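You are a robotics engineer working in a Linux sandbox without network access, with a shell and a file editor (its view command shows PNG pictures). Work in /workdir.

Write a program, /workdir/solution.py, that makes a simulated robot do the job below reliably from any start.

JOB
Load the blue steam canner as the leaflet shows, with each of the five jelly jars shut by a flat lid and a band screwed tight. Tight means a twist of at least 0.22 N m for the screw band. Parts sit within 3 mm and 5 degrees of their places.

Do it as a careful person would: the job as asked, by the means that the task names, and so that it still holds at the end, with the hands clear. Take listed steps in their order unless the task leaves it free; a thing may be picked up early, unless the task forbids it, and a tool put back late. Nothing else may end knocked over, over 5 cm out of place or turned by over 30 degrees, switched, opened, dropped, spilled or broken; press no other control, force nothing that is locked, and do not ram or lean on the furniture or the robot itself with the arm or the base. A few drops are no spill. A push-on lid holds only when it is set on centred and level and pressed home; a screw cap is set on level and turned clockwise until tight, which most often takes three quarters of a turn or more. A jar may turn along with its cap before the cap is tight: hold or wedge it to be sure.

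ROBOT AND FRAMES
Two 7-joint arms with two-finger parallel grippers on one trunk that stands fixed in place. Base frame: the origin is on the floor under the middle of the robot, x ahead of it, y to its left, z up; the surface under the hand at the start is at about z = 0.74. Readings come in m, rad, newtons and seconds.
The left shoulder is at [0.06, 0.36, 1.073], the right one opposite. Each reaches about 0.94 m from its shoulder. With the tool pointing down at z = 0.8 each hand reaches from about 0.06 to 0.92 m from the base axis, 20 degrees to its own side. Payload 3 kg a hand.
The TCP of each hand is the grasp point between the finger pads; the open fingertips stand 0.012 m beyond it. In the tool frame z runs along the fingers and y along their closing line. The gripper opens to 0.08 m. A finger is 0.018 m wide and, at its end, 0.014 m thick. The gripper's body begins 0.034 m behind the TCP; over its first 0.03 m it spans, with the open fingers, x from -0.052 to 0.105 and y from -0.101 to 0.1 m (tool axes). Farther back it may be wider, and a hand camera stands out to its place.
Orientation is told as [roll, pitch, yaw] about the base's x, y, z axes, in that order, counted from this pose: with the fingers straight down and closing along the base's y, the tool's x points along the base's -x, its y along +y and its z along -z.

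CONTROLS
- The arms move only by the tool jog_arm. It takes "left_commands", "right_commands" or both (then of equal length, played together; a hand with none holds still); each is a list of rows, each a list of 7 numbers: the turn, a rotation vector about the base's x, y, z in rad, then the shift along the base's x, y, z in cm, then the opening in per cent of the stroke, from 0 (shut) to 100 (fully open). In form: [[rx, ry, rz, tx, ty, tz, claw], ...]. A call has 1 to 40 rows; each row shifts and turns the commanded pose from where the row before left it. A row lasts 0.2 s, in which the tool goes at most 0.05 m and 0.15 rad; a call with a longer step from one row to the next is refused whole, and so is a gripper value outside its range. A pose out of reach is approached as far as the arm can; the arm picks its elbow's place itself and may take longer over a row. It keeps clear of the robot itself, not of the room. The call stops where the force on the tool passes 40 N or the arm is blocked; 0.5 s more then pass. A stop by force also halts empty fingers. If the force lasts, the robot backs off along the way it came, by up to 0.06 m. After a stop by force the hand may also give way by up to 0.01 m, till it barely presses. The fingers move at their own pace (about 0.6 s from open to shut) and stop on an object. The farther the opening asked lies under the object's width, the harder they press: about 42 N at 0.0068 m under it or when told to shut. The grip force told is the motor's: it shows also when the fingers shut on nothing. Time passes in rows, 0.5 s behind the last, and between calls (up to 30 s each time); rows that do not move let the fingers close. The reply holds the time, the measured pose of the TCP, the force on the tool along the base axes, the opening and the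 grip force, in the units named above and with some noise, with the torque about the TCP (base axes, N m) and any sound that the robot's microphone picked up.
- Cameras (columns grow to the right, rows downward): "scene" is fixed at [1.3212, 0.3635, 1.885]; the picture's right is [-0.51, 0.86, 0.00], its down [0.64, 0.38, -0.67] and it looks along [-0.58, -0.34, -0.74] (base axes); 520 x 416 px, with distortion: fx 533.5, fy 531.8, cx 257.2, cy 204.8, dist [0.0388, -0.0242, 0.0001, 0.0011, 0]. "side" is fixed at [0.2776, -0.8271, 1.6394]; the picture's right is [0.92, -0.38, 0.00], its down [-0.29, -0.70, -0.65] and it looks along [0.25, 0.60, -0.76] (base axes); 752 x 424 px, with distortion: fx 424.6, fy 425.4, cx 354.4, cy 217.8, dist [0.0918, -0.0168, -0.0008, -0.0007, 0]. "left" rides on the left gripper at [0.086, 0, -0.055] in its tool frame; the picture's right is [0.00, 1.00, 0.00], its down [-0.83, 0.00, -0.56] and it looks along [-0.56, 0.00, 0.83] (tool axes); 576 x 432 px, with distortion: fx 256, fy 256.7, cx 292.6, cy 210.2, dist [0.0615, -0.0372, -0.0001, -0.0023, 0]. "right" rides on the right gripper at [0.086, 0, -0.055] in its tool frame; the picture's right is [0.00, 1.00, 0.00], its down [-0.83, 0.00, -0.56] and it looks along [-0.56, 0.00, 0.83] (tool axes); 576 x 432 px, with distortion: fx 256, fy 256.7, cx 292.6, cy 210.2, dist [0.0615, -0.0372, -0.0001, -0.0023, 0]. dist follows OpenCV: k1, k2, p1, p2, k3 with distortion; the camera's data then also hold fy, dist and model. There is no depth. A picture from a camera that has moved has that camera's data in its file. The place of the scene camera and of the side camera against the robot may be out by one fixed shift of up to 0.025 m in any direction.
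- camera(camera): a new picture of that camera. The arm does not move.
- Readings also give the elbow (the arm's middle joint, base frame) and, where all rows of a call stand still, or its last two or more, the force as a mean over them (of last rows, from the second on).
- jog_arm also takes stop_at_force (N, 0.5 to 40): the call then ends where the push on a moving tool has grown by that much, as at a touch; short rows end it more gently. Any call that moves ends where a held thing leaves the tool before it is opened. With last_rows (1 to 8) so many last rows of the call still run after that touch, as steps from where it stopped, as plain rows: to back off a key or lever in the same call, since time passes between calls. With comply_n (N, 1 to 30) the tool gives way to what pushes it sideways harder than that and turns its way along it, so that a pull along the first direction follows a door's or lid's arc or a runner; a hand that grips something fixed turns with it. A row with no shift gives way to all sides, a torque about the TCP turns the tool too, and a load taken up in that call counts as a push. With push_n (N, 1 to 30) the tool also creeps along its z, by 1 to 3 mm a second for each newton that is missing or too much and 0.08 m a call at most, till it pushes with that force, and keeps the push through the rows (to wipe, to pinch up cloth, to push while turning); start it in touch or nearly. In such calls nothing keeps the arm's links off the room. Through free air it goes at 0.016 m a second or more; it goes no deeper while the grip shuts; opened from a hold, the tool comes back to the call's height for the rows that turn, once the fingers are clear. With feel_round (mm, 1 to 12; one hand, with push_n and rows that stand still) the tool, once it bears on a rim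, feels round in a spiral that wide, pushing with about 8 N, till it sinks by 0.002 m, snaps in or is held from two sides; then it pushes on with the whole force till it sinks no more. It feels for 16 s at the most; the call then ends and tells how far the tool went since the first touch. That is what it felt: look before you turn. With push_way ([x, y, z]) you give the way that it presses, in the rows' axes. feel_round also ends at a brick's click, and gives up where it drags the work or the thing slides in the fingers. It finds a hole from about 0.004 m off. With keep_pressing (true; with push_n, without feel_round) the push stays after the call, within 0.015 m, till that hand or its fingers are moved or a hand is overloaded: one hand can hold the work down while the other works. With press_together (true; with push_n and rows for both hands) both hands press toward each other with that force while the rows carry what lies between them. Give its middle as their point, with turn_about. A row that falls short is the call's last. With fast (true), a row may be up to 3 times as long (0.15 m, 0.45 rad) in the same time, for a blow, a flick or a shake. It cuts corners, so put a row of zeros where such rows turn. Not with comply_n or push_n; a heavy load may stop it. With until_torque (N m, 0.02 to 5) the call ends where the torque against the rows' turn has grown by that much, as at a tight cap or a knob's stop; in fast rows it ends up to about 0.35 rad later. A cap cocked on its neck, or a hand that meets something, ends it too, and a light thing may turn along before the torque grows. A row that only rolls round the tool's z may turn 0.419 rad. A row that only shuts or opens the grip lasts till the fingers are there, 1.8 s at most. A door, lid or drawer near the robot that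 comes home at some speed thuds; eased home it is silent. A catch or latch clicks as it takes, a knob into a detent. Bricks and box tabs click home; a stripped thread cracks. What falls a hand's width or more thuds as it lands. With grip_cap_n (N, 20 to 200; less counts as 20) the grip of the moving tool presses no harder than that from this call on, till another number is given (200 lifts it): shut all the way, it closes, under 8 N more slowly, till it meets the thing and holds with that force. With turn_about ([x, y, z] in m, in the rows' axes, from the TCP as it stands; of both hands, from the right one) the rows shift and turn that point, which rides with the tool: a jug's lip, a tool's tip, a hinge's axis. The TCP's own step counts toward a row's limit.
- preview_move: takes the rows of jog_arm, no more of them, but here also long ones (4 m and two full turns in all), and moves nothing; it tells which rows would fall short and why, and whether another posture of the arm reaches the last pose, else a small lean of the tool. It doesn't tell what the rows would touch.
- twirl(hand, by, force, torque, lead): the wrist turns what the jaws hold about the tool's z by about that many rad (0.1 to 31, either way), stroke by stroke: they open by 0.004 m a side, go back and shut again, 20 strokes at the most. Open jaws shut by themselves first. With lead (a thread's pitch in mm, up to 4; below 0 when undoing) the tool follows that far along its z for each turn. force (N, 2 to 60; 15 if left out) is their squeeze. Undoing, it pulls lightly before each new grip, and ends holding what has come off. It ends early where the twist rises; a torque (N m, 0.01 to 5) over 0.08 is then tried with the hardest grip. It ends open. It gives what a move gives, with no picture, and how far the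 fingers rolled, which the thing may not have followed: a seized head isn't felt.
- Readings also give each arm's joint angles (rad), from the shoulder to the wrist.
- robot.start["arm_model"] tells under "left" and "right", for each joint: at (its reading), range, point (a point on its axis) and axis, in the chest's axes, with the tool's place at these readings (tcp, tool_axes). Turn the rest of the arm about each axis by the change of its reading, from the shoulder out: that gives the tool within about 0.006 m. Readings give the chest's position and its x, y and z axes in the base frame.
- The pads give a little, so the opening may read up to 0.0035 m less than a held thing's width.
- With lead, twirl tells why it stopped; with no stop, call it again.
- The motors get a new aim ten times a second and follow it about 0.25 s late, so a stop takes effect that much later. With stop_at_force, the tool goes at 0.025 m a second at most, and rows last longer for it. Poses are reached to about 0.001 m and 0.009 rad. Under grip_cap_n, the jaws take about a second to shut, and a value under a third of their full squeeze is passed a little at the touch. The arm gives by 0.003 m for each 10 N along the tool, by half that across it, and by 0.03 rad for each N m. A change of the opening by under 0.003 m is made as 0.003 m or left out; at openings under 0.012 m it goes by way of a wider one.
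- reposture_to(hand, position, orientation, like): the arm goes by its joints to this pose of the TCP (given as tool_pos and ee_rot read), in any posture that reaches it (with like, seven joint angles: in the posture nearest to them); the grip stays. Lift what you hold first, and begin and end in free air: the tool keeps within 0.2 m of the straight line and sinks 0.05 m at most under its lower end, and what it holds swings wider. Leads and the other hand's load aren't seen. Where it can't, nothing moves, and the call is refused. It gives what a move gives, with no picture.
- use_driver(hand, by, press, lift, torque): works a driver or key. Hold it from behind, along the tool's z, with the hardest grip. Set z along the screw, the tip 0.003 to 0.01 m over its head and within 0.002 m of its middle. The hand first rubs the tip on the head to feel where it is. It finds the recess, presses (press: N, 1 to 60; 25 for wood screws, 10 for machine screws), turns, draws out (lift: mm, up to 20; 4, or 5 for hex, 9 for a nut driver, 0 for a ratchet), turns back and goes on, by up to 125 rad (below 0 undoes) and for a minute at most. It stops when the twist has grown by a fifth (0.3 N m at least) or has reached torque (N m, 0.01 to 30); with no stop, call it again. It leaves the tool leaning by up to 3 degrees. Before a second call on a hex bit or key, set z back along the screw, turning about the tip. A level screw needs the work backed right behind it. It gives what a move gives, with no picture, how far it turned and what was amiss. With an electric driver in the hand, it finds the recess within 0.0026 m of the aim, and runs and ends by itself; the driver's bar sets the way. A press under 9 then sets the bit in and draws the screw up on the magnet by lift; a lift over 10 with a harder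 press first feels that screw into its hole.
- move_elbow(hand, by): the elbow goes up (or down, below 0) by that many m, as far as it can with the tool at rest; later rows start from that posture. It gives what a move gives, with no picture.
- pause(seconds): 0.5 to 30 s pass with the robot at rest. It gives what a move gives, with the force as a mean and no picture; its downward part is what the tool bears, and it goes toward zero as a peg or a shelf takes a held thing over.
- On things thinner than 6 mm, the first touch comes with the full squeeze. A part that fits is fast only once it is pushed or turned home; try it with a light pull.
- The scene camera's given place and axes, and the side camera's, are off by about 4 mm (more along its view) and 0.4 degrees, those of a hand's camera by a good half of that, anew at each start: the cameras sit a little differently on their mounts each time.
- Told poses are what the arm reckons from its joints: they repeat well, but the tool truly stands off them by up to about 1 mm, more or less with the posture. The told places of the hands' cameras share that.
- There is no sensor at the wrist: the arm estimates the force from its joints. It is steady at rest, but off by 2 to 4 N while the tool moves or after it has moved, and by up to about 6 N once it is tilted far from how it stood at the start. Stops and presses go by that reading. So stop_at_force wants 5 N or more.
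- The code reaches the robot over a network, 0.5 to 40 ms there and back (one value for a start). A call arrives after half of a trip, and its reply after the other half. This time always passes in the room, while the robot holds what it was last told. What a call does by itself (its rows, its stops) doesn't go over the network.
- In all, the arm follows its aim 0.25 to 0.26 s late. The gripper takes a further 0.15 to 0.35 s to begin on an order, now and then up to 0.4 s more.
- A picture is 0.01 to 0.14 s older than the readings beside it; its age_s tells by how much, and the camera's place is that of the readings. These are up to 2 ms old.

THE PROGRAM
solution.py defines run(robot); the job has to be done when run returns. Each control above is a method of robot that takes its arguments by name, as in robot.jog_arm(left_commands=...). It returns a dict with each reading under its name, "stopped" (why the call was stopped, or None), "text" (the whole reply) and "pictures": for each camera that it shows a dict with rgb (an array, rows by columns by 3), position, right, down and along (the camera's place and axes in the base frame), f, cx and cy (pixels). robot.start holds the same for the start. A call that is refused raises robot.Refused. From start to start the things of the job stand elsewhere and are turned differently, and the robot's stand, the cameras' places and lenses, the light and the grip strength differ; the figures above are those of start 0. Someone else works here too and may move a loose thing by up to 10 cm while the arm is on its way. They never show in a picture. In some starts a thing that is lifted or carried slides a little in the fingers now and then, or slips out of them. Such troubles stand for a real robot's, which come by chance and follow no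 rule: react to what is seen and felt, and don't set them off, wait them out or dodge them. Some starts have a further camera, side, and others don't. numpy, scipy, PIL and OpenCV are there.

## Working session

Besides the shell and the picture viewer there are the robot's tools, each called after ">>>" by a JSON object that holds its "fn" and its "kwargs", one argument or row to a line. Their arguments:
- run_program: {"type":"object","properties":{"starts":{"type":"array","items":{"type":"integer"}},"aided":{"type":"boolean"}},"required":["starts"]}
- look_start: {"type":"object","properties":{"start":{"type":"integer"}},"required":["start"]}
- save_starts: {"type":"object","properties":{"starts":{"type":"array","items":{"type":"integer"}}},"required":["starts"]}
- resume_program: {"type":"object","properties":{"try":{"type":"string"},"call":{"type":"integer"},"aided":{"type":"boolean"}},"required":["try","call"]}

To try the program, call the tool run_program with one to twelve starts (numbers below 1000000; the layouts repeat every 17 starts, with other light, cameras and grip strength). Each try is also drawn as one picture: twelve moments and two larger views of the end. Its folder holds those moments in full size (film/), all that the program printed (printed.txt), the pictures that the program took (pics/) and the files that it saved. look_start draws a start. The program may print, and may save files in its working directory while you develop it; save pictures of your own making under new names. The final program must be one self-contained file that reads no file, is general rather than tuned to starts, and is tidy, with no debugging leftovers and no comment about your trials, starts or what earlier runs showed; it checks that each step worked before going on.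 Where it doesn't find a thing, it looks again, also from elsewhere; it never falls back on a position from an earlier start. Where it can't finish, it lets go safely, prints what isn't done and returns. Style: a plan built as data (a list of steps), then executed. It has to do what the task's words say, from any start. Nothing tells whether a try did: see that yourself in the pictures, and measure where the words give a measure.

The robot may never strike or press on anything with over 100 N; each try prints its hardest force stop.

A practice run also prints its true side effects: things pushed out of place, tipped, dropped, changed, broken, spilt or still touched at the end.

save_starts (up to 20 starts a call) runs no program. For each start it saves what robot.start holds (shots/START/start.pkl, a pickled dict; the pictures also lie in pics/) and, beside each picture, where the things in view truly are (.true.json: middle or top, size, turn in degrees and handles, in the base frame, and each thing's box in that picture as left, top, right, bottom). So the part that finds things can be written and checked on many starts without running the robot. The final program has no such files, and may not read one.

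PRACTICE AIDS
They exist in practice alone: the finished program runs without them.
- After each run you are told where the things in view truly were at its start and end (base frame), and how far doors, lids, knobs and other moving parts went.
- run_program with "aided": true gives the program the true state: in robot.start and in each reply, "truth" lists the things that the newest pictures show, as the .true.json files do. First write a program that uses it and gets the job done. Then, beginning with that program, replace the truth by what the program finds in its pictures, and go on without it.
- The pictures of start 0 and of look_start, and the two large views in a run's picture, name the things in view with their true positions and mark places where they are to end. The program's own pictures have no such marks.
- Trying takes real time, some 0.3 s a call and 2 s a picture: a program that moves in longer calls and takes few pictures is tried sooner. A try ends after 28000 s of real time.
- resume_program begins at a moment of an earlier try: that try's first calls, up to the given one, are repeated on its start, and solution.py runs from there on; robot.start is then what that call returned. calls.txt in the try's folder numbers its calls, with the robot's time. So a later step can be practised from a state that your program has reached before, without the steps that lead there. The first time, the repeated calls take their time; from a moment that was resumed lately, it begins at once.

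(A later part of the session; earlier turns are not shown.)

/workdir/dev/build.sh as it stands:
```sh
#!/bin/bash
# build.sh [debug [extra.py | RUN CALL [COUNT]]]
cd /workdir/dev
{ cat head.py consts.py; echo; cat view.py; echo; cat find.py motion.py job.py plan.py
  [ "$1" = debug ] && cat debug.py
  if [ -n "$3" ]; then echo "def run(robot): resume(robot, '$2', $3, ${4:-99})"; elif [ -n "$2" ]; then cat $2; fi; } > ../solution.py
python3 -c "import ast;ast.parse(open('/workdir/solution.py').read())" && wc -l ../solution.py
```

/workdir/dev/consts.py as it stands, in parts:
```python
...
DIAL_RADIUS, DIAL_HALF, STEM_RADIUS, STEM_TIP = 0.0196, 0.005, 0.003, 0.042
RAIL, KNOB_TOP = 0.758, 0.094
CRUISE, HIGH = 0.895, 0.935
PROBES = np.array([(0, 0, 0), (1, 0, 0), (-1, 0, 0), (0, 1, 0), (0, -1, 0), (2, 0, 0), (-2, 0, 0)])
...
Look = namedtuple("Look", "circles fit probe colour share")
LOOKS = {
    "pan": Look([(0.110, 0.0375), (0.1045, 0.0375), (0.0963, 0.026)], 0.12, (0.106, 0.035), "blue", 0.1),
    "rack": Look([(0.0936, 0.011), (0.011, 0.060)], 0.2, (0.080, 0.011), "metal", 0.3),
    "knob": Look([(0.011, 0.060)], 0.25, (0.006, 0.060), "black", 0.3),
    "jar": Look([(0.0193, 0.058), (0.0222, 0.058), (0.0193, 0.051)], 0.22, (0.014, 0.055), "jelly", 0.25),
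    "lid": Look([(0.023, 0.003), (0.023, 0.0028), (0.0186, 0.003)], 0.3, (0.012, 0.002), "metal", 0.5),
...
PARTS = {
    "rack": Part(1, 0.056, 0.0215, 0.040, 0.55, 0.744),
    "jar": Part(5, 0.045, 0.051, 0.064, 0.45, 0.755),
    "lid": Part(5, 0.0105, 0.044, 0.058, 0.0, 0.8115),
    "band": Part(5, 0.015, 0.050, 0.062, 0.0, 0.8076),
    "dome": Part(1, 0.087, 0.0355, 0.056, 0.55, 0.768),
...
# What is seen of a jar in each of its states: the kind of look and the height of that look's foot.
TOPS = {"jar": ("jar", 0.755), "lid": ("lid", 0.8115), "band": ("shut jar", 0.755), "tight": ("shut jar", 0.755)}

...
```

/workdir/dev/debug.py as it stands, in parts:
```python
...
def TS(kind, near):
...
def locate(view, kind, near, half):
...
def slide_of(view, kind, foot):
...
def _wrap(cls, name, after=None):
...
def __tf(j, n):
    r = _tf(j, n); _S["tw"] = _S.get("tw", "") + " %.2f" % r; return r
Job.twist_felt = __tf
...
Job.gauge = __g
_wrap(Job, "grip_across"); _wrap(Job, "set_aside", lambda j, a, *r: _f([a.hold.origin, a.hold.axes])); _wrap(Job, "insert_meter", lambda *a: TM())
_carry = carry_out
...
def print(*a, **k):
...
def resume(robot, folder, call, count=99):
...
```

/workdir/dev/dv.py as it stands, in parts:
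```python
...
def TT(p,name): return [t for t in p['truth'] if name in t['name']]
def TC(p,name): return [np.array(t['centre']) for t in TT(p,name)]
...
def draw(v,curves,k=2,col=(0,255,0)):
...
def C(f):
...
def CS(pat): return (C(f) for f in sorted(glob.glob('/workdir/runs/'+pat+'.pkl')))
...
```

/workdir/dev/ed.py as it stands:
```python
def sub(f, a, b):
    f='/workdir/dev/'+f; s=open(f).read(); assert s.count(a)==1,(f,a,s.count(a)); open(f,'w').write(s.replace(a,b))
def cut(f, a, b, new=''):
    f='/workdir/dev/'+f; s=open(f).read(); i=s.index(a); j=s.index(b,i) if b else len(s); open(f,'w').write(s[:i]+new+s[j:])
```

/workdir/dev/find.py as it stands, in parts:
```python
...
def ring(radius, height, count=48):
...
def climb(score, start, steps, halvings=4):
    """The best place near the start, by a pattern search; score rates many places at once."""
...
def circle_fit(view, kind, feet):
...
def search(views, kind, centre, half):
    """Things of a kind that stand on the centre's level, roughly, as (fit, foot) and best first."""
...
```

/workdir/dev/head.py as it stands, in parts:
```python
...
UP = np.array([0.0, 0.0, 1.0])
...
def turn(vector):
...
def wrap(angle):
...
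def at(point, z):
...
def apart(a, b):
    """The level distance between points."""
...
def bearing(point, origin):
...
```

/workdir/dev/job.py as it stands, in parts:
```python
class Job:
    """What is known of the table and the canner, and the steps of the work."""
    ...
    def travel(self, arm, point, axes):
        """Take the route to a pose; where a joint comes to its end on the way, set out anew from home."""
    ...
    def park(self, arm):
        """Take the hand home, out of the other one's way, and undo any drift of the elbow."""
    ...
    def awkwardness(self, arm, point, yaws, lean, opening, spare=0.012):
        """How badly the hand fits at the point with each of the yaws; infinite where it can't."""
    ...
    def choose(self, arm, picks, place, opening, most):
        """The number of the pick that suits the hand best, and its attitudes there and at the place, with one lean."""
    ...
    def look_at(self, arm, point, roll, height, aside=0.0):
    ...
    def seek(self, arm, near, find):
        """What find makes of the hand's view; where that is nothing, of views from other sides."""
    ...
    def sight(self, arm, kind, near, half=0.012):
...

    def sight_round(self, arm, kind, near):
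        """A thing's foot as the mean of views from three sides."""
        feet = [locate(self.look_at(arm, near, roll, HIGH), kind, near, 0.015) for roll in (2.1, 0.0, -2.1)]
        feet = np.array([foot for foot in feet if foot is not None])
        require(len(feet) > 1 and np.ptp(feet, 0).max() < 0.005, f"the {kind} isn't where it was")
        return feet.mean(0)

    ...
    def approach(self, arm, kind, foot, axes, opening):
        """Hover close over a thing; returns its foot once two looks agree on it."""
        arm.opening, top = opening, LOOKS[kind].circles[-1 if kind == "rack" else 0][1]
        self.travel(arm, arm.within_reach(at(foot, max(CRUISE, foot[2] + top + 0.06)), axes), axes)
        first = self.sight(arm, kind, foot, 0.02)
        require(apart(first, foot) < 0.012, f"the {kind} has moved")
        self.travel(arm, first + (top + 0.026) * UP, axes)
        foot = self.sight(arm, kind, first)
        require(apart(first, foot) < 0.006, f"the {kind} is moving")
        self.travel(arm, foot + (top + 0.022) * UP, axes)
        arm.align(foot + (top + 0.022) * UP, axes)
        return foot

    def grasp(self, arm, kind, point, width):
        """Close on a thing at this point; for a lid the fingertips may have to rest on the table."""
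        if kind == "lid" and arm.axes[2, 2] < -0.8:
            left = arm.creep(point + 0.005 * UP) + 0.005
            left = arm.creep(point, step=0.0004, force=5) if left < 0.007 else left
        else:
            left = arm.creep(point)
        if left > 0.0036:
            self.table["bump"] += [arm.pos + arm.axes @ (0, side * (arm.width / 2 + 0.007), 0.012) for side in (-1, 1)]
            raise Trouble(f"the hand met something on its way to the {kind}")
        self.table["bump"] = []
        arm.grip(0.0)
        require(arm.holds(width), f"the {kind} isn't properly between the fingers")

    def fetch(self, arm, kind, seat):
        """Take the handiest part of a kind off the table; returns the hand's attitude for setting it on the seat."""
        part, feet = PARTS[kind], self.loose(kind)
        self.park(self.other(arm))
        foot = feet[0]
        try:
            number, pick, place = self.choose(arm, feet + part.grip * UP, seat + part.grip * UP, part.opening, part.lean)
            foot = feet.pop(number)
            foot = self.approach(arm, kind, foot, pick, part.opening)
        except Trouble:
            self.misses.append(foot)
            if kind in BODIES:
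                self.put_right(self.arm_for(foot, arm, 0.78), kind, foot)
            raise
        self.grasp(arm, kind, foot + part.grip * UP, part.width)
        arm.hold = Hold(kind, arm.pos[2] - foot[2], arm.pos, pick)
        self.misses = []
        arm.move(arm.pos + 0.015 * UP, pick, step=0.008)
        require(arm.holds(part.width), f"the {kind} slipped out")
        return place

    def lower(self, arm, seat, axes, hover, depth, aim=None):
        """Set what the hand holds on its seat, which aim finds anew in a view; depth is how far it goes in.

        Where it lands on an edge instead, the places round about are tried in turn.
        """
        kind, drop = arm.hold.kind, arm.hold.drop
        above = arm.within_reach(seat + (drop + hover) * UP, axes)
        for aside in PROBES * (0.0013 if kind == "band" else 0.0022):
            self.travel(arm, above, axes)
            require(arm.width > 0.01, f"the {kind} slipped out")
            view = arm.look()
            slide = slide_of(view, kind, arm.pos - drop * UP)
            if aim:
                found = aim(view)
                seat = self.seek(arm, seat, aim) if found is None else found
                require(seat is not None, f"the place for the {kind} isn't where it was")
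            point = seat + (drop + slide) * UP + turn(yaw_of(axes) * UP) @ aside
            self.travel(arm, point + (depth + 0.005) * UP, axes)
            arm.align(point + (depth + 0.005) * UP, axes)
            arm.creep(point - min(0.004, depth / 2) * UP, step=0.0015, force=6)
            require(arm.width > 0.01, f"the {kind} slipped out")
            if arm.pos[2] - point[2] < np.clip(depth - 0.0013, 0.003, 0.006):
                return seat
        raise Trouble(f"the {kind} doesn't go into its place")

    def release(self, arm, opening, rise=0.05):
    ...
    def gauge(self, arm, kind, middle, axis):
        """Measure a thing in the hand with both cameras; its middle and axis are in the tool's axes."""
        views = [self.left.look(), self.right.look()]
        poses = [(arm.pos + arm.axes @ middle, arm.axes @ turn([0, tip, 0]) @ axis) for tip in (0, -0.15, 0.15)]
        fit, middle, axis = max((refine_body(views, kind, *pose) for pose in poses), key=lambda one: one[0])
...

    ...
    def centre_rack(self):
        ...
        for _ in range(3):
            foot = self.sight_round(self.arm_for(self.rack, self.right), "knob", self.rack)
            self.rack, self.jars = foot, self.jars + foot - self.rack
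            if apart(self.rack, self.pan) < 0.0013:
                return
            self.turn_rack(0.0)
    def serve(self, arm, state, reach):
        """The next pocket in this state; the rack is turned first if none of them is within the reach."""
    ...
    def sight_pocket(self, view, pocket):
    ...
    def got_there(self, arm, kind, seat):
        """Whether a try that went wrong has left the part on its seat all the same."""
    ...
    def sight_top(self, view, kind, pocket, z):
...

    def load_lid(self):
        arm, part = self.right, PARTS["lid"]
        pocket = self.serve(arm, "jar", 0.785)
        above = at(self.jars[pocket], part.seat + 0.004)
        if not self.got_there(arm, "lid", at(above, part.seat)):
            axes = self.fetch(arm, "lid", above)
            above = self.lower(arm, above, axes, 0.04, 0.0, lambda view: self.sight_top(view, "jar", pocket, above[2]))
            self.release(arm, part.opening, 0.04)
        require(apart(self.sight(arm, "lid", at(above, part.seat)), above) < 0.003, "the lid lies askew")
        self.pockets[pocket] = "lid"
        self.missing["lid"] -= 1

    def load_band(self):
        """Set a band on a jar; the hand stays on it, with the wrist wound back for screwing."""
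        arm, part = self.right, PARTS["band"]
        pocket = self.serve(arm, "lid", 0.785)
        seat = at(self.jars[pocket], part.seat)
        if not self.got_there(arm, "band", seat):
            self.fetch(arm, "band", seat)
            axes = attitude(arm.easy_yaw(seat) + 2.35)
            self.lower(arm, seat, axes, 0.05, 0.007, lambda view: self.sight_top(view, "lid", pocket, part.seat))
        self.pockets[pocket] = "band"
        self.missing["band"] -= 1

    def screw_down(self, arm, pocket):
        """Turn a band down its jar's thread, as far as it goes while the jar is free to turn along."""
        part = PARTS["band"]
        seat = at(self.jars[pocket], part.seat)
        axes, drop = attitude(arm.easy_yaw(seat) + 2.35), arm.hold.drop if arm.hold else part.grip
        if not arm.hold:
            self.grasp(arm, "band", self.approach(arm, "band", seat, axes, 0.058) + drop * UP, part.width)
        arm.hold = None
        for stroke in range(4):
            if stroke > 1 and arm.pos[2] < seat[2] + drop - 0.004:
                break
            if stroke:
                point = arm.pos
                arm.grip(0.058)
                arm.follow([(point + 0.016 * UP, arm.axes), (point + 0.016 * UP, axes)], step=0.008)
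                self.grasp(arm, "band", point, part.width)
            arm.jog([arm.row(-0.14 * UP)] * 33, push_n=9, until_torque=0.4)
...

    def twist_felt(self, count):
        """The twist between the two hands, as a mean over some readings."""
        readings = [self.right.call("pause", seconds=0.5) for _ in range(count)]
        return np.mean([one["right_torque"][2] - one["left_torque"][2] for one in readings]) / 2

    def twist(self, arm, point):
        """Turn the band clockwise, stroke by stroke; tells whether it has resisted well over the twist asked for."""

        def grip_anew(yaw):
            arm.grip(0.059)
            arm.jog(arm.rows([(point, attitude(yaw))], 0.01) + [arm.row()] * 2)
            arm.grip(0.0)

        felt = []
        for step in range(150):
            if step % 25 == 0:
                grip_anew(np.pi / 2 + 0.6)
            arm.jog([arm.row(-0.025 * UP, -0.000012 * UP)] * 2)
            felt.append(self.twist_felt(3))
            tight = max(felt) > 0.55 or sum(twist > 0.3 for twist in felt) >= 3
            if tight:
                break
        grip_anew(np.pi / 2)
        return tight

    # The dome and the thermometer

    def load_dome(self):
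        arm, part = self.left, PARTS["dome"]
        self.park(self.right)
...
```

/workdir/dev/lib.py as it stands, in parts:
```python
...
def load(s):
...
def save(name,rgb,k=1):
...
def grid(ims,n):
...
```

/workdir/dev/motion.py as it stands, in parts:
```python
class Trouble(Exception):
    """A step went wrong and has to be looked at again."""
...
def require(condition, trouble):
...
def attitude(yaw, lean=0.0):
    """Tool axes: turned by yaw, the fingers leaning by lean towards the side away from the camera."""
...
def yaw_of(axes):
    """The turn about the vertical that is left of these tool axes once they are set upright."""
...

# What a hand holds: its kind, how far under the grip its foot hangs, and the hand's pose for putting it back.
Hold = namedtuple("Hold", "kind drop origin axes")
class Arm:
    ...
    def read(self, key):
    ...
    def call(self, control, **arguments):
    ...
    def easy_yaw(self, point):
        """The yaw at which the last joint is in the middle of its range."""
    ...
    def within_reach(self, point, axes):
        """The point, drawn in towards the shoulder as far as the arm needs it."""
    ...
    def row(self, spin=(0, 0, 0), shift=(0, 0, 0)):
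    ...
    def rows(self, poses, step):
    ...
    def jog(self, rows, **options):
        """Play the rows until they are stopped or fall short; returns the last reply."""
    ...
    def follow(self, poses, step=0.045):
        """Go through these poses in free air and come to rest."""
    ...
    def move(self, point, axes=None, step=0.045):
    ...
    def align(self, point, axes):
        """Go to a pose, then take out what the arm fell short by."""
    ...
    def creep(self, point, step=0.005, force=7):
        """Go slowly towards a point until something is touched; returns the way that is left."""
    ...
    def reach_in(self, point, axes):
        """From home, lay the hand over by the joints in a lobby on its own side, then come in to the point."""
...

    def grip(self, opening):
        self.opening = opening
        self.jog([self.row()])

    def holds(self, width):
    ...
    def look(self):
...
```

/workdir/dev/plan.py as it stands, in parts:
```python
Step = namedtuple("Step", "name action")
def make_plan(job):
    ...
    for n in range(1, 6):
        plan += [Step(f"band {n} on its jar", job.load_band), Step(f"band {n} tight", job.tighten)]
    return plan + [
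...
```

```bash
cd /workdir/runs; python3 - <<'E'
import glob,re
for f in sorted(glob.glob('0*/log.txt')):
    for l in open(f):
        m=re.search(r'slide (shut jar|\w+) (\S+) true \[([^\]]*)\] tilt (\d+)',l)
        if m:
            t=[float(x) for x in m[3].split()]
            if (abs(t[2])>1.9 or abs(float(m[2]))>2) and abs(t[0])<15 and abs(t[1])<15 and abs(t[2])<25: print(f[:11],m[1],m[2],t,m[4],end=' | ')
E
cd ../dev; python3 - <<'E'
exec(open('dv.py').read())
ims=[]
for p,v in list(CS('033_start66/c0259*'))+list(CS('033_start66/c0280*')):
    t=TC(p,'rack')[0]; f=at(t,.744); print(circle_fit(v,'knob',np.array([f,[.7144,.0081,.744]])), v.tcp, climb(lambda s:circle_fit(v,'knob',s),f,[.0005,.0005,0]))
    ims.append(draw(v,[f+ring(.011,.06,16),np.array([.7144,.0081,.744])+ring(.011,.06,16)],2)[150:750,250:950])
save('a',grid(ims,2),1)
E
```

```text
013_start0/ shut jar 0.0 [1.4, 1.9, -2.2] 0 | 013_start0/ shut jar 0.0 [0.7, 3.2, -2.5] 0 | 013_start4/ rack 0.0 [1.4, 1.5, -2.0] 1 | 013_start4/ shut jar 3.2 [2.4, -0.8, -3.2] 0 | 013_start4/ shut jar 3.0 [2.5, 1.0, -4.5] 1 | 013_start6/ rack 0.0 [0.3, 1.3, -2.1] 1 | 017_start1/ jar 6.8 [0.4, 2.4, -0.4] 0 | 017_start1/ shut jar 3.8 [-7.9, 1.4, -1.1] 1 | 017_start1/ shut jar 5.0 [-10.0, 2.2, -2.8] 4 | 017_start1/ shut jar 5.0 [-9.9, 1.8, -3.0] 5 | 017_start6/ shut jar 3.0 [-0.2, -2.5, -0.5] 1 | 019_start1/ jar 10.4 [0.3, 0.5, -4.8] 1 | 019_start5/ rack -2.4 [-0.1, -0.6, -0.4] 0 | 019_start8/ rack -2.6 [-0.4, -2.0, 0.0] 0 | 019_start8/ jar 5.2 [-0.7, 0.2, -5.7] 2 | 020_start10 rack 6.8 [0.3, 0.3, -7.2] 0 | 020_start12 rack 0.0 [0.0, 0.2, -2.5] 1 | 020_start2/ jar 2.2 [0.5, -0.3, -2.5] 0 | 021_start10 jar 2.8 [-0.4, 1.2, -3.9] 1 | 021_start15 jar 7.0 [0.4, -0.8, -6.9] 0 | 033_start52 jar 6.0 [0.0, -0.4, -6.3] 0 | 033_start53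 rack 5.6 [1.0, 0.0, -6.7] 0 | 033_start53 jar 7.2 [0.0, -0.3, -0.9] 0 | 033_start55 rack 11.2 [0.1, 1.4, -0.7] 1 | 033_start55 shut jar 2.4 [0.3, -0.7, -1.5] 1 | 033_start57 jar 7.0 [-0.2, -0.2, -0.1] 0 | 033_start57 jar 2.2 [0.0, -0.1, -1.5] 0 | 033_start61 rack 3.6 [-0.3, 0.1, -3.9] 0 | 033_start66 lid 4.0 [-0.7, -1.1, -3.6] 0 | [0.18618031 0.32261781] [0.6937 0.021  0.8952] (np.float64(0.23430407058034408), array([0.6936875, 0.022125 , 0.744    ]))
[0.21473572 0.30975558] [0.6933 0.0208 0.8947] (np.float64(0.2917309435096825), array([0.6938125, 0.022    , 0.744    ]))
```

View /workdir/v/a.png

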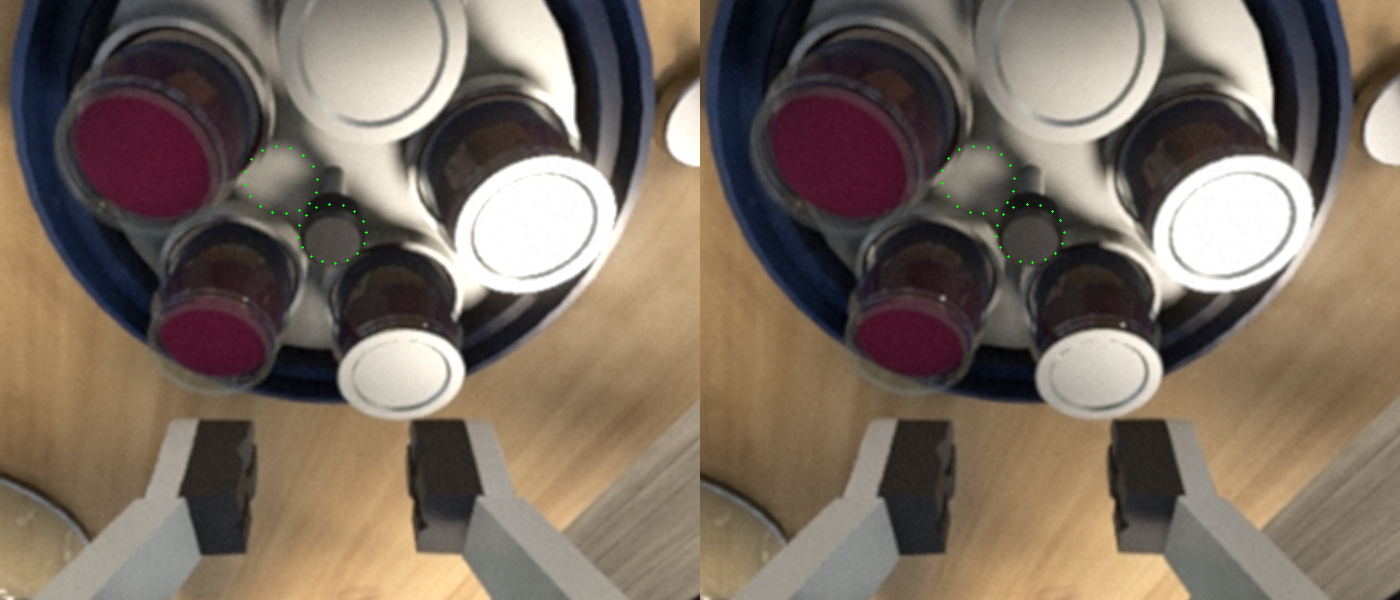

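```bash
cd /workdir/dev; L() { n=$(grep -m1 -e "$2" ../runs/$1/log.txt | sed 's/.*#\([0-9]*\) .*/\1/'); ./lg $1 $((n-$3)) $((n+$4)) ${5:-170} | grep -v reposture; }; echo 64; L 033_start64 "PRINT.*band 5" 24 40; echo 63; L 033_start63 "PRINT.*stem" 26 0 200; python3 - <<'E'
exec(open('dv.py').read())
D=[]
for p,v in list(CS('0[23]*/c*_approach'))+list(CS('033*/c*rack-in_sight_round')):
    if not p['truth'] or not TT(p,'rack'): continue
    f=at(TC(p,'rack')[0],.744)
    if TC(p,'rack')[0][2]<.773 or not('sight_round' in p['name'] and int(p['name'].split('/')[1][1:5])>200 or apart(v.tcp,f)<.012): continue
    D.append((p['name'],v,f))
print(len(D))
rng=np.random.default_rng(0)
for circles in ([(0.011,0.060)],[(0.011,0.060),(0.011,0.052)],[(0.0105,0.060),(0.011,0.051)],[(0.0105,0.060),(0.011,0.050)],[(0.0105,0.060)],[(0.010,0.060),(0.011,0.052)]):
    LOOKS['knob']=Look(circles,0.0,(0.006,0.06),'black',0.3); E=[];F=[]
    for n,v,f in D:
        g=locate(v,'knob',f+[.002,-.002,0],.007)
        E.append(99 if g is None else apart(g,f)*1e3); F.append(0 if g is None else circle_fit(v,'knob',g[None])[0])
    print(circles,np.percentile(E,[50,80,95,100]).round(1),np.percentile(F,[0,5,50]).round(2))
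E
```

```text
64
 960.6 #578 right {f6} [ 0.5782 -0.1503 0.818 ] yaw 1.37 F [ 1.7 -0.7 1.2] T [0.04 0.15 0.27] w 0.0507 touch14
 960.6 #578 lower shut jar -> [ 0.5778 -0.1503 0.755 ] at [ 0.5782 -0.1503 0.818 ] left 0.0 true [0.578, -0.149] z0.755 yaw -172 tilt 0
 964.1 #582 locate shut jar [ 0.5787 -0.1499] moved [1.8 0.8] fit 0.54 err [-0.3 -0.9] z0.755 tilt 0
 964.1 STEP #582 band 5 on its jar
 964.1 #582 serve [right lid 0.7850] -> 1 
 964.1 #582 choose [right [[ 0.566 -0.248 0.755]] [ 0.5327 -0.0965 0.8226] 0.0620 0.0000] -> [0 A(1.05,-0.00) A(0.10,-0.00)] 
 966.5 #584 locate band [ 0.5661 -0.2476] moved [0.1 0.4] fit 0.52 err [-12.9 -98.6] z0.803 tilt 0
 968.0 #586 locate band [ 0.5659 -0.2476] moved [-0.2 -0.1] fit 0.64 err [-13.1 -98.6] z0.803 tilt 0
 974.4 #591 grasp [right band [ 0.5659 -0.2476 0.755 ] 0.0500] -> at [ 0.5653 -0.248 0.7548] w 0.0510 true [0.579, -0.149] z0.803 yaw -95 tilt 0
 981.6 #594 slide band 0.0 true [ 45.8 -53.3 -54.3] tilt 0
 981.6 #594 locate lid [ 0.5331 -0.0973] moved [ 0.3 -0.9] fit 0.50 err [ 0.1 -0.3] z0.811 tilt 0
 987.1 #598 right {f6} [ 0.5334 -0.0981 0.8278] yaw -2.64 F [-0.1 -1. 0.8] T [0.09 0.14 0.07] w 0.0510 touch8
 987.1 #598 lower band -> [ 0.5331 -0.0973 0.8076] at [ 0.5334 -0.0981 0.8278] left 5.4 true [0.579, -0.149] z0.803 yaw -95 tilt 0
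 987.1 STEP #598 band 5 tight
 998.2 #599 right {'push_n': 9, 'until_torque': 0.4} [ 0.533 -0.0959 0.8195] yaw -0.98 F [-1.9 2. 7.7] T [0.2 0.37 0.29] w 0.0510 
1009.5 #602 right {f7} [ 0.5338 -0.0968 0.828 ] yaw -2.65 F [ 0.6 -0.5 2.4] T [0.03 0.22 0.03] w 0.0579 touch3
1009.5 PRINT #602 band 5 tight: the hand met something on its way to the band 
1055.4 #623 locate band [ 0.5344 -0.0958] moved [1.3 1.6] fit 0.49 err [-43.6 53.2] z0.803 tilt 0
1056.8 #625 locate band [ 0.5347 -0.0952] moved [0.3 0.6] fit 0.36 err [-43.3 53.8] z0.803 tilt 0
1061.6 #629 right {f7} [ 0.535 -0.0943 0.8276] yaw -2.64 F [ 1.2 -1.4 0.9] T [0.24 0.57 0.19] w 0.0579 touch4
1061.6 PRINT #629 band 5 tight: the hand met something on its way to the band 
63
1628.6 #890 gauge [0.001 0.0001 0.03 ] [0.0329 0.0029 0.9995] -> [-0.0007 0.0001 0.0319] [ 0.1115 -0.0942 0.9893] [ 0.587 -0.0149 1.0073] tilt 109.6 true [0.589, -0.018, 1.006] tilt 103
1633.4 #893 grasp [left thermometer [0.5887 0.0053 1.0018] 0.0392] -> at [0.5891 0.0054 1.0014] w 0.0385 true [0.589, -0.017] z0.978 yaw 120 tilt 103
1635.0 #894 set_aside [left thermometer 0.0450 -0.5000] -> [[0.5794 0.015 0.785 ] A(-2.27,-0.50)]
1636.9 #897 gauge [-0.0005 -0.0002 0.0028] [ 0.543 0.0921 -0.8347] -> [-0.0012 0.0001 0.0047] [ 0.4992 0.0068 -0.8665] [ 0.5889 -0.0173 1.0067] tilt 106.6 true [0.589, -0.018, 1.006] tilt 103
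1659.9 #905 locate dome [ 0.7585 -0.1395] moved [-0.4 0.1] fit 0.44 err [0.5 0.5] z0.768 tilt 0
1667.2 #909 left {f6} [ 0.7579 -0.1387 0.9114] yaw 2.94 F [-0.4 -2.4 0. ] T [ 0.18 -0.15 0.38] w 0.0382 touch5
1684.3 #910 left {'push_n': 8, 'feel_round': 5, 'push_way': [0, 0, -1]} [ 0.7558 -0.1439 0.9111] yaw 2.94 F [ 0. -2. 7.7] T [ 0. -0.37 0.24] w 0.0382 
1684.3 PRINT #910 thermometer into the dome: the stem doesn't go into the knob bash:  3823 Killed                     python3 - <<'E'
exec(open('dv.py').read())
D=[]
for p,v in list(CS('0[23]*/c*_approach'))+list(CS('033*/c*rack-in_sight_round')):
    if not p['truth'] or not TT(p,'rack'): continue
    f=at(TC(p,'rack')[0],.744)
    if TC(p,'rack')[0][2]<.773 or not('sight_round' in p['name'] and int(p['name'].split('/')[1][1:5])>200 or apart(v.tcp,f)<.012): continue
    D.append((p['name'],v,f))
print(len(D))
rng=np.random.default_rng(0)
for circles in ([(0.011,0.060)],[(0.011,0.060),(0.011,0.052)],[(0.0105,0.060),(0.011,0.051)],[(0.0105,0.060),(0.011,0.050)],[(0.0105,0.060)],[(0.010,0.060),(0.011,0.052)]):
    LOOKS['knob']=Look(circles,0.0,(0.006,0.06),'black',0.3); E=[];F=[]
    for n,v,f in D:
        g=locate(v,'knob',f+[.002,-.002,0],.007)
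        E.append(99 if g is None else apart(g,f)*1e3); F.append(0 if g is None else circle_fit(v,'knob',g[None])[0])
    print(circles,np.percentile(E,[50,80,95,100]).round(1),np.percentile(F,[0,5,50]).round(2))
E
```

```bash
cd /workdir/dev; python3 - <<'E'
exec(open('dv.py').read())
D=[]
for fn in sorted(glob.glob('/workdir/runs/0[23][013]*/c*_approach.pkl')+glob.glob('/workdir/runs/033*/c*rack-in_sight_round.pkl')):
    p=pickle.load(open(fn,'rb'))
    if not p['truth'] or not TT(p,'rack'): continue
    f=at(TC(p,'rack')[0],.744); tcp=np.array(p['state'][p['hand']+'_tool_pos'])
    if TC(p,'rack')[0][2]<.773 or not('sight_round' in fn and int(fn.split('/')[-1][1:5])>200 or apart(tcp,f)<.012): continue
    D.append((fn,f))
print(len(D))
V=([(0.011,0.060)],[(0.011,0.060),(0.011,0.052)],[(0.0105,0.060),(0.011,0.051)],[(0.0105,0.060),(0.011,0.049)],[(0.0105,0.060)],[(0.010,0.060),(0.011,0.052)])
R=[]
for fn,f in D[::1+len(D)//110]:
    p,v=C(fn); r=[]
    for circles in V:
        LOOKS['knob']=Look(circles,0.0,(0.006,0.06),'black',0.3)
        g=locate(v,'knob',f+[.002,-.002,0],.007); r.append((99,0) if g is None else (apart(g,f)*1e3,circle_fit(v,'knob',g[None])[0]))
    R.append(r)
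R=np.array(R)
for k,c in enumerate(V): print(c,np.percentile(R[:,k,0],[50,80,95,100]).round(1),np.percentile(R[:,k,1],[0,5,50]).round(2))
E
```

```text
185
[(0.011, 0.06)] [0.9 1.4 1.8 4.3] [0.24 0.28 0.39]
[(0.011, 0.06), (0.011, 0.052)] [1.  1.4 3.2 5.6] [0.16 0.19 0.27]
[(0.0105, 0.06), (0.011, 0.051)] [1.2 1.8 2.7 3.7] [0.16 0.17 0.25]
[(0.0105, 0.06), (0.011, 0.049)] [0.9 1.3 1.8 2. ] [0.23 0.25 0.31]
[(0.0105, 0.06)] [1.1 2.1 5.3 8.9] [0.23 0.25 0.33]
[(0.01, 0.06), (0.011, 0.052)] [2.2 3.3 4.2 5.8] [0.13 0.14 0.22]
```

```bash
cd /workdir/dev; cp job.py job_v5.py; python3 - <<'E'
from ed import *
sub('consts.py','"knob": Look([(0.011, 0.060)], 0.25,','"knob": Look([(0.0105, 0.060), (0.011, 0.049)], 0.18,')
sub('consts.py','"band": ("shut jar", 0.755), "tight"','"tight"')
sub('consts.py','RAIL, KNOB_TOP = 0.758, 0.094','RAIL, JAR_RIM, KNOB_TOP, FINGERTIP = 0.758, 0.813, 0.094, 0.012')
sub('motion.py','''    def grip(self, opening):
        self.opening = opening
        self.jog([self.row()])
''','''    def roll(self, angle):
        self.jog([self.row(self.axes[:, 2] * angle / 12)] * 12 + [self.row()] * 2)

    def grip(self, opening, force=200):
        self.opening = opening
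        self.jog([self.row()], grip_cap_n=force)
''')
sub('job.py','''        first = self.sight(arm, kind, foot, 0.02)
''','''        first = self.sight(arm, kind, foot, 0.007 if kind == "knob" else 0.02)
''')
sub('job.py','''        foot = self.sight(arm, kind, first)
''','''        foot = self.sight(arm, kind, first, 0.008)
''')
sub('job.py','''locate(self.look_at(arm, near, roll, HIGH), kind, near, 0.015) for roll''','''locate(self.look_at(arm, near, roll, HIGH), kind, near, half) for roll''')
sub('job.py','def sight_round(self, arm, kind, near):','def sight_round(self, arm, kind, near, half=0.015):')
sub('job.py','"knob", self.rack)\n            self.rack, self.jars','"knob", self.rack, 0.007)\n            self.rack, self.jars')
sub('job.py','''        """Close on a thing at this point; for a lid the fingertips may have to rest on the table."""''','''        """Close on a thing at this point; the fingertips may have to rest on the table for a lid, which digs in easily."""''')
sub('job.py','''        arm.grip(0.0)
        require(arm.holds(width), f"the {kind} isn't properly''','''        arm.grip(0.0, 20 if kind == "lid" else 200)
        require(arm.holds(width), f"the {kind} isn't properly''')
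sub('job.py','''            number, pick, place = self.choose(arm, feet + part.grip * UP, seat + part.grip * UP, part.opening, part.lean)
''','''            points = [grip_point(kind, foot) for foot in feet]
            number, pick, place = self.choose(arm, points, seat + part.grip * UP, part.opening, part.lean)
''')
sub('job.py','self.grasp(arm, kind, foot + part.grip * UP, part.width)\n        arm.hold = Hold(kind, arm.pos[2] - foot[2]','self.grasp(arm, kind, grip_point(kind, foot), part.width)\n        arm.hold = Hold(kind, arm.pos[2] - foot[2]')
sub('motion.py','''# What a hand holds''','''def grip_point(kind, foot):
    """Where a part is gripped; on the lids' rail there is room to take it deeper between the fingers."""
    return foot + (0.005 if foot[2] > RAIL - 0.001 else PARTS[kind].grip) * UP


# What a hand holds''')
cut('job.py','''        kind, drop = arm.hold.kind''','''        raise Trouble(f"the {kind} doesn't go into''','''        kind, drop = arm.hold.kind, max(arm.hold.drop, FINGERTIP)
        above = arm.within_reach(seat + (drop + hover) * UP, axes)
        for aside in PROBES * (0.0013 if kind == "band" else 0.0022):
            self.travel(arm, above, axes)
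            require(arm.width > 0.01, f"the {kind} slipped out")
            view = arm.look()
            slide = 0.0 if kind == "lid" else slide_of(view, kind, arm.pos - drop * UP)
            if aim:
                found = aim(view)
                seat = self.seek(arm, seat, aim) if found is None else found
                require(seat is not None, f"the place for the {kind} isn't where it was")
            point = seat + (drop + slide) * UP + turn(yaw_of(axes) * UP) @ aside
            self.travel(arm, point + (depth + 0.005) * UP, axes)
            arm.align(point + (depth + 0.005) * UP, axes)
            arm.creep(point - (min(0.004, depth / 2) + max(slide, 0.0)) * UP, step=0.0015, force=6)
            require(arm.width > 0.01, f"the {kind} slipped out")
            if arm.pos[2] - point[2] < np.clip(depth - 0.0013, 0.003, 0.006):
                return seat
''')
cut('job.py','    def load_lid(self)','    def twist_felt(self','''    def load_lid(self):
        """Bring a lid over a jar until the fingertips all but touch the rim, and let it sink on."""
        arm, part = self.right, PARTS["lid"]
        pocket = self.serve(arm, "jar", 0.785)
        rim = at(self.jars[pocket], JAR_RIM + 0.0008)
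        if not self.got_there(arm, "lid", at(rim, part.seat)):
            axes = self.fetch(arm, "lid", rim)
            rim = self.lower(arm, rim, axes, 0.04, 0.0, lambda view: self.sight_top(view, "jar", pocket, rim[2]))
            self.release(arm, part.opening, 0.04)
        self.centre_lid(arm, at(rim, part.seat))
        self.pockets[pocket] = "lid"
        self.missing["lid"] -= 1

    def centre_lid(self, arm, seat):
        """Check that a lid lies squarely on its jar; if not, push it there by closing the fingers round the neck."""
        point = seat + 0.008 * UP
        for _ in range(3):
            foot = self.sight(arm, "lid", seat)
            if apart(foot, seat) < 0.0025:
                return
            yaws = (bearing(foot, seat) + np.radians([[-90], [90]]) + np.linspace(-0.5, 0.5, 7)).ravel()
            axes = attitude(yaws[self.awkwardness(arm, point, yaws, 0.0, 0.06).argmin()])
            arm.opening = 0.05 + 2 * min(apart(foot, seat), 0.007)
            self.travel(arm, point + 0.02 * UP, axes)
            self.grasp(arm, "lid", point, 0.046)
            self.release(arm, 0.056, 0.045)
        require(apart(self.sight(arm, "lid", seat), seat) < 0.003, "the lid lies askew")

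    def wound_back(self, arm, seat):
        """The hand's attitude at a band with the wrist wound far back and the fingers clear of the next jars."""
        yaws = arm.easy_yaw(seat) + np.arange(1.7, 2.45, 0.1)
        return attitude(yaws[self.awkwardness(arm, seat + PARTS["band"].grip * UP, yaws, 0.0, 0.058).argmin()])

    def load_band(self):
        """Set a band on a jar; the hand stays on it for screwing."""
        arm, part = self.right, PARTS["band"]
        pocket = self.serve(arm, "lid", 0.785)
        seat = at(self.jars[pocket], part.seat)
        if not self.got_there(arm, "band", seat):
            self.fetch(arm, "band", seat)
            axes = self.wound_back(arm, seat)
            self.lower(arm, seat, axes, 0.05, 0.007, lambda view: self.sight_top(view, "lid", pocket, part.seat))
        self.pockets[pocket] = "band"
        self.missing["band"] -= 1

    def screw_down(self):
        """Turn the loose band down its jar's thread, as far as it goes while the jar is free to turn along."""
        arm, part, pocket = self.right, PARTS["band"], self.pockets.index("band")
        seat = at(self.jars[pocket], part.seat)
        axes, drop = (arm.axes, arm.hold.drop) if arm.hold else (self.wound_back(arm, seat), part.grip)
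        if not arm.hold:
            self.park(self.left)
            self.grasp(arm, "band", self.approach(arm, "band", seat, axes, 0.058) + drop * UP, part.width)
        arm.hold, rows = None, int((wrap(yaw_of(axes) - arm.easy_yaw(seat)) + 2.3) / 0.14)
        for stroke in range(4):
            if stroke > 1 and arm.pos[2] < seat[2] + drop - 0.004:
                break
            if stroke:
                point = arm.pos
                arm.grip(0.058)
                arm.follow([(point + 0.016 * UP, arm.axes), (point + 0.016 * UP, axes)], step=0.008)
                self.grasp(arm, "band", point, part.width)
            arm.jog([arm.row(-0.14 * UP)] * rows, push_n=9, until_torque=0.4)
        self.pockets[pocket] = "screwed"
        self.release(arm, 0.058, 0.03)

    def tighten(self):
        """Lift a jar by its band, hold it with the other hand, twist the band tight and set the jar back."""
        if "band" in self.pockets:
            self.screw_down()
        arm, helper, part, pocket = self.right, self.left, PARTS["band"], self.pockets.index("screwed")
        station, back = np.array([self.pan[0] - 0.17, 0.0, 0.93]), np.array([0.0, 1.0, 0.0])
        level, across = attitude(-np.pi / 2, 1.56), attitude(np.pi / 2)
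        seat = at(self.jars[pocket], PARTS["jar"].seat)
        self.park(helper)
        _, axes, _ = self.choose(arm, [seat + 0.063 * UP], seat + 0.063 * UP, 0.058, 0.0)
        foot = self.approach(arm, "shut jar", seat, axes, 0.060)
        self.grasp(arm, "band", foot + 0.063 * UP, part.width)
        arm.hold = Hold("shut jar", arm.pos[2] - seat[2], arm.pos, axes)
        arm.move(arm.pos + 0.02 * UP, axes, step=0.008)
        self.travel(arm, station + 0.037 * UP, across)
        require(arm.holds(part.width), "the jar slipped out")
        helper.opening = 0.075
        helper.reach_in(station + 0.07 * back, level)
        helper.align(station + 0.04 * back, level)
        self.pockets[pocket] = "band"  # should the band have come up alone
        self.grasp(helper, "jar", station, PARTS["jar"].width)
        self.pockets[pocket] = "screwed"
        tight = self.twist(arm, station + 0.037 * UP)
        helper.grip(0.075)
        self.park(helper)
        self.lower(arm, seat, axes, 0.1, 0.012, lambda view: self.sight_pocket(view, pocket))
        self.release(arm, 0.058)
        self.jars[pocket] = self.sight(arm, "shut jar", seat)
        require(tight, "the band doesn't get tight")
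        self.pockets[pocket] = "tight"

''')
cut('job.py','    def twist_felt(self','    # The dome and the thermometer','''    def twist_felt(self, count):
        """The twist that each hand reads, as a mean over some readings."""
        readings = [self.right.call("pause", seconds=0.5) for _ in range(count)]
        return np.mean([(one["right_torque"][2], -one["left_torque"][2]) for one in readings], 0)

    def twist(self, arm, point):
        """Turn the band clockwise, stroke by stroke; tells whether it has resisted well over the twist asked for."""

        def grip_anew(yaw):
            """Returns what the hands read while there is no twist between them."""
            arm.grip(0.059)
            arm.jog(arm.rows([(point, attitude(yaw + 0.05)), (point, attitude(yaw))], 0.01) + [arm.row()] * 2)
            idle = self.twist_felt(5)
            arm.grip(0.0)
            return idle

        felt = []
        for step in range(150):
            if step % 25 == 0:
                idle = grip_anew(np.pi / 2 + 0.6)
            arm.jog([arm.row(-0.025 * UP, -0.000012 * UP)] * 2)
            felt.append(np.mean(self.twist_felt(3) - idle))
            tight = max(felt) > 0.5 or sum(twist > 0.32 for twist in felt) >= 3
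            if tight:
                break
        grip_anew(np.pi / 2)
        return tight

''')
sub('job.py','''        """Measure a thing in the hand with both cameras; its middle and axis are in the tool's axes."""
        views = [self.left.look(), self.right.look()]
''','''        """Measure a thing in the hand from three sides; its middle and axis are in the tool's axes."""
        other, views = self.other(arm), [self.left.look(), self.right.look()]
        other.roll(-other.side * np.pi / 2)
        views.append(other.look())
        other.roll(other.side * np.pi / 2)
''')
sub('plan.py','''        plan += [Step(f"band {n} on its jar", job.load_band), Step(f"band {n} tight", job.tighten)]''','''        plan.append(Step(f"band {n} on its jar", job.load_band))
        plan.append(Step(f"band {n} screwed down", job.screw_down))
        plan.append(Step(f"band {n} tight", job.tighten))''')
sub('debug.py','''_S["tw"] = _S.get("tw", "") + " %.2f" % r; return r''','''_S["i"] = r if n > 3 else _S["i"]; _S["tw"] = _S.get("tw", "") + (" (%.2f,%.2f)" % tuple(r) if n > 3 else " %.2f,%.2f" % tuple(r - _S["i"])); return r''')
sub('debug.py','''_wrap(Job, "grip_across");''','''_wrap(Job, "centre_lid", lambda j, a, s: "%s | %s" % (TS("lid", s), TS("jar", s))); _wrap(Job, "grip_across");''')
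E
cat > x6.py <<'E'
_low = Job.lower; _OFF = [(0.0045, 0), (0, 0.006), (0, 0), (-0.004, 0.004), (0, 0)]
def __low(j, arm, seat, axes, hover, depth, aim=None):
    if arm.hold.kind == "lid":
        off = at(_OFF.pop(0), 0); _low(j, arm, seat, axes, hover, depth, lambda v: aim(v) + off); return at(j.jars[np.argmin(apart(j.jars, seat))], seat[2])
    return _low(j, arm, seat, axes, hover, depth, aim)
Job.lower = __low
def run(robot): resume(robot, "033_start52", 179)
E
grep "STEP.*lid 1" ../runs/033_start52/log.txt
```

```text
 299.2 STEP #170 lid 1 on its jar
```

```bash
cd /workdir/dev; sed -i 's/179/170/' x6.py; ./build.sh debug x6.py
```

```text
1500 ../solution.py
```

>>> {"fn": "resume_program", "kwargs": {
  "try": "033_start52",
  "call": 170,
  "aided": true
}}

```text
start 52: the program ran to its end; ended at 1637 s after 844 calls; force stops 0; side effects: none; picture: runs/036_start52/film.png
truly, at the start (base frame, m): canner pan middle [0.727, -0.069, 0.759], turned -87.0 degrees; jar rack middle [0.831, -0.478, 0.771], turned -169.0 degrees; small jelly jar middle [0.553, 0.4, 0.769], turned -177.0 degrees; flat sealing lid middle [0.519, -0.249, 0.76], turned -95.0 degrees; small jelly jar middle [0.526, 0.303, 0.769], turned -171.0 degrees; flat sealing lid middle [0.513, -0.311, 0.76], turned -95.0 degrees; small jelly jar middle [0.56, 0.209, 0.769], turned -75.0 degrees; flat sealing lid middle [0.507, -0.374, 0.76], turned -95.0 degrees; small jelly jar middle [0.477, 0.066, 0.769], turned 28.0 degrees; flat sealing lid middle [0.502, -0.437, 0.76], turned -95.0 degrees; small jelly jar middle [0.758, 0.121, 0.769], turned 35.0 degrees; flat sealing lid middle [0.496, -0.5, 0.76], turned -95.0 degrees; glass canner dome middle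 [0.769, 0.334, 0.787], turned 133.0 degrees; dial thermometer middle [0.6, -0.068, 0.763], turned 175.0 degrees; screw band middle [0.563, -0.128, 0.746], turned -83.0 degrees; screw band middle [0.603, -0.291, 0.746], turned -105.0 degrees
truly, at the end (base frame, m): canner pan middle [0.727, -0.069, 0.759], turned -87.0 degrees; jar rack middle [0.728, -0.068, 0.775], turned -131.0 degrees; small jelly jar middle [0.742, -0.126, 0.784], turned -178.0 degrees; flat sealing lid middle [0.752, -0.013, 0.813], turned -167.0 degrees; small jelly jar middle [0.788, -0.072, 0.784], turned -26.0 degrees; flat sealing lid middle [0.682, -0.028, 0.813], turned 64.0 degrees; small jelly jar middle [0.676, -0.098, 0.784], turned -121.0 degrees; flat sealing lid middle [0.788, -0.073, 0.813], turned 147.0 degrees; small jelly jar middle [0.752, -0.013, 0.784], turned -10.0 degrees; flat sealing lid middle [0.676, -0.098, 0.813], turned 111.0 degrees; small jelly jar middle [0.682, -0.028, 0.784], turned -14.0 degrees; flat sealing lid middle [0.742, -0.126, 0.813], turned -174.0 degrees; glass canner dome middle [0.728, -0.069, 0.815], turned 103.0 degrees; dial thermometer middle [0.729, -0.069, 0.849], turned 31.0 degrees; screw band middle [0.676, -0.098, 0.81], turned -74.0 degrees; screw band middle [0.742, -0.126, 0.81], turned -89.0 degrees
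resumed: True
```

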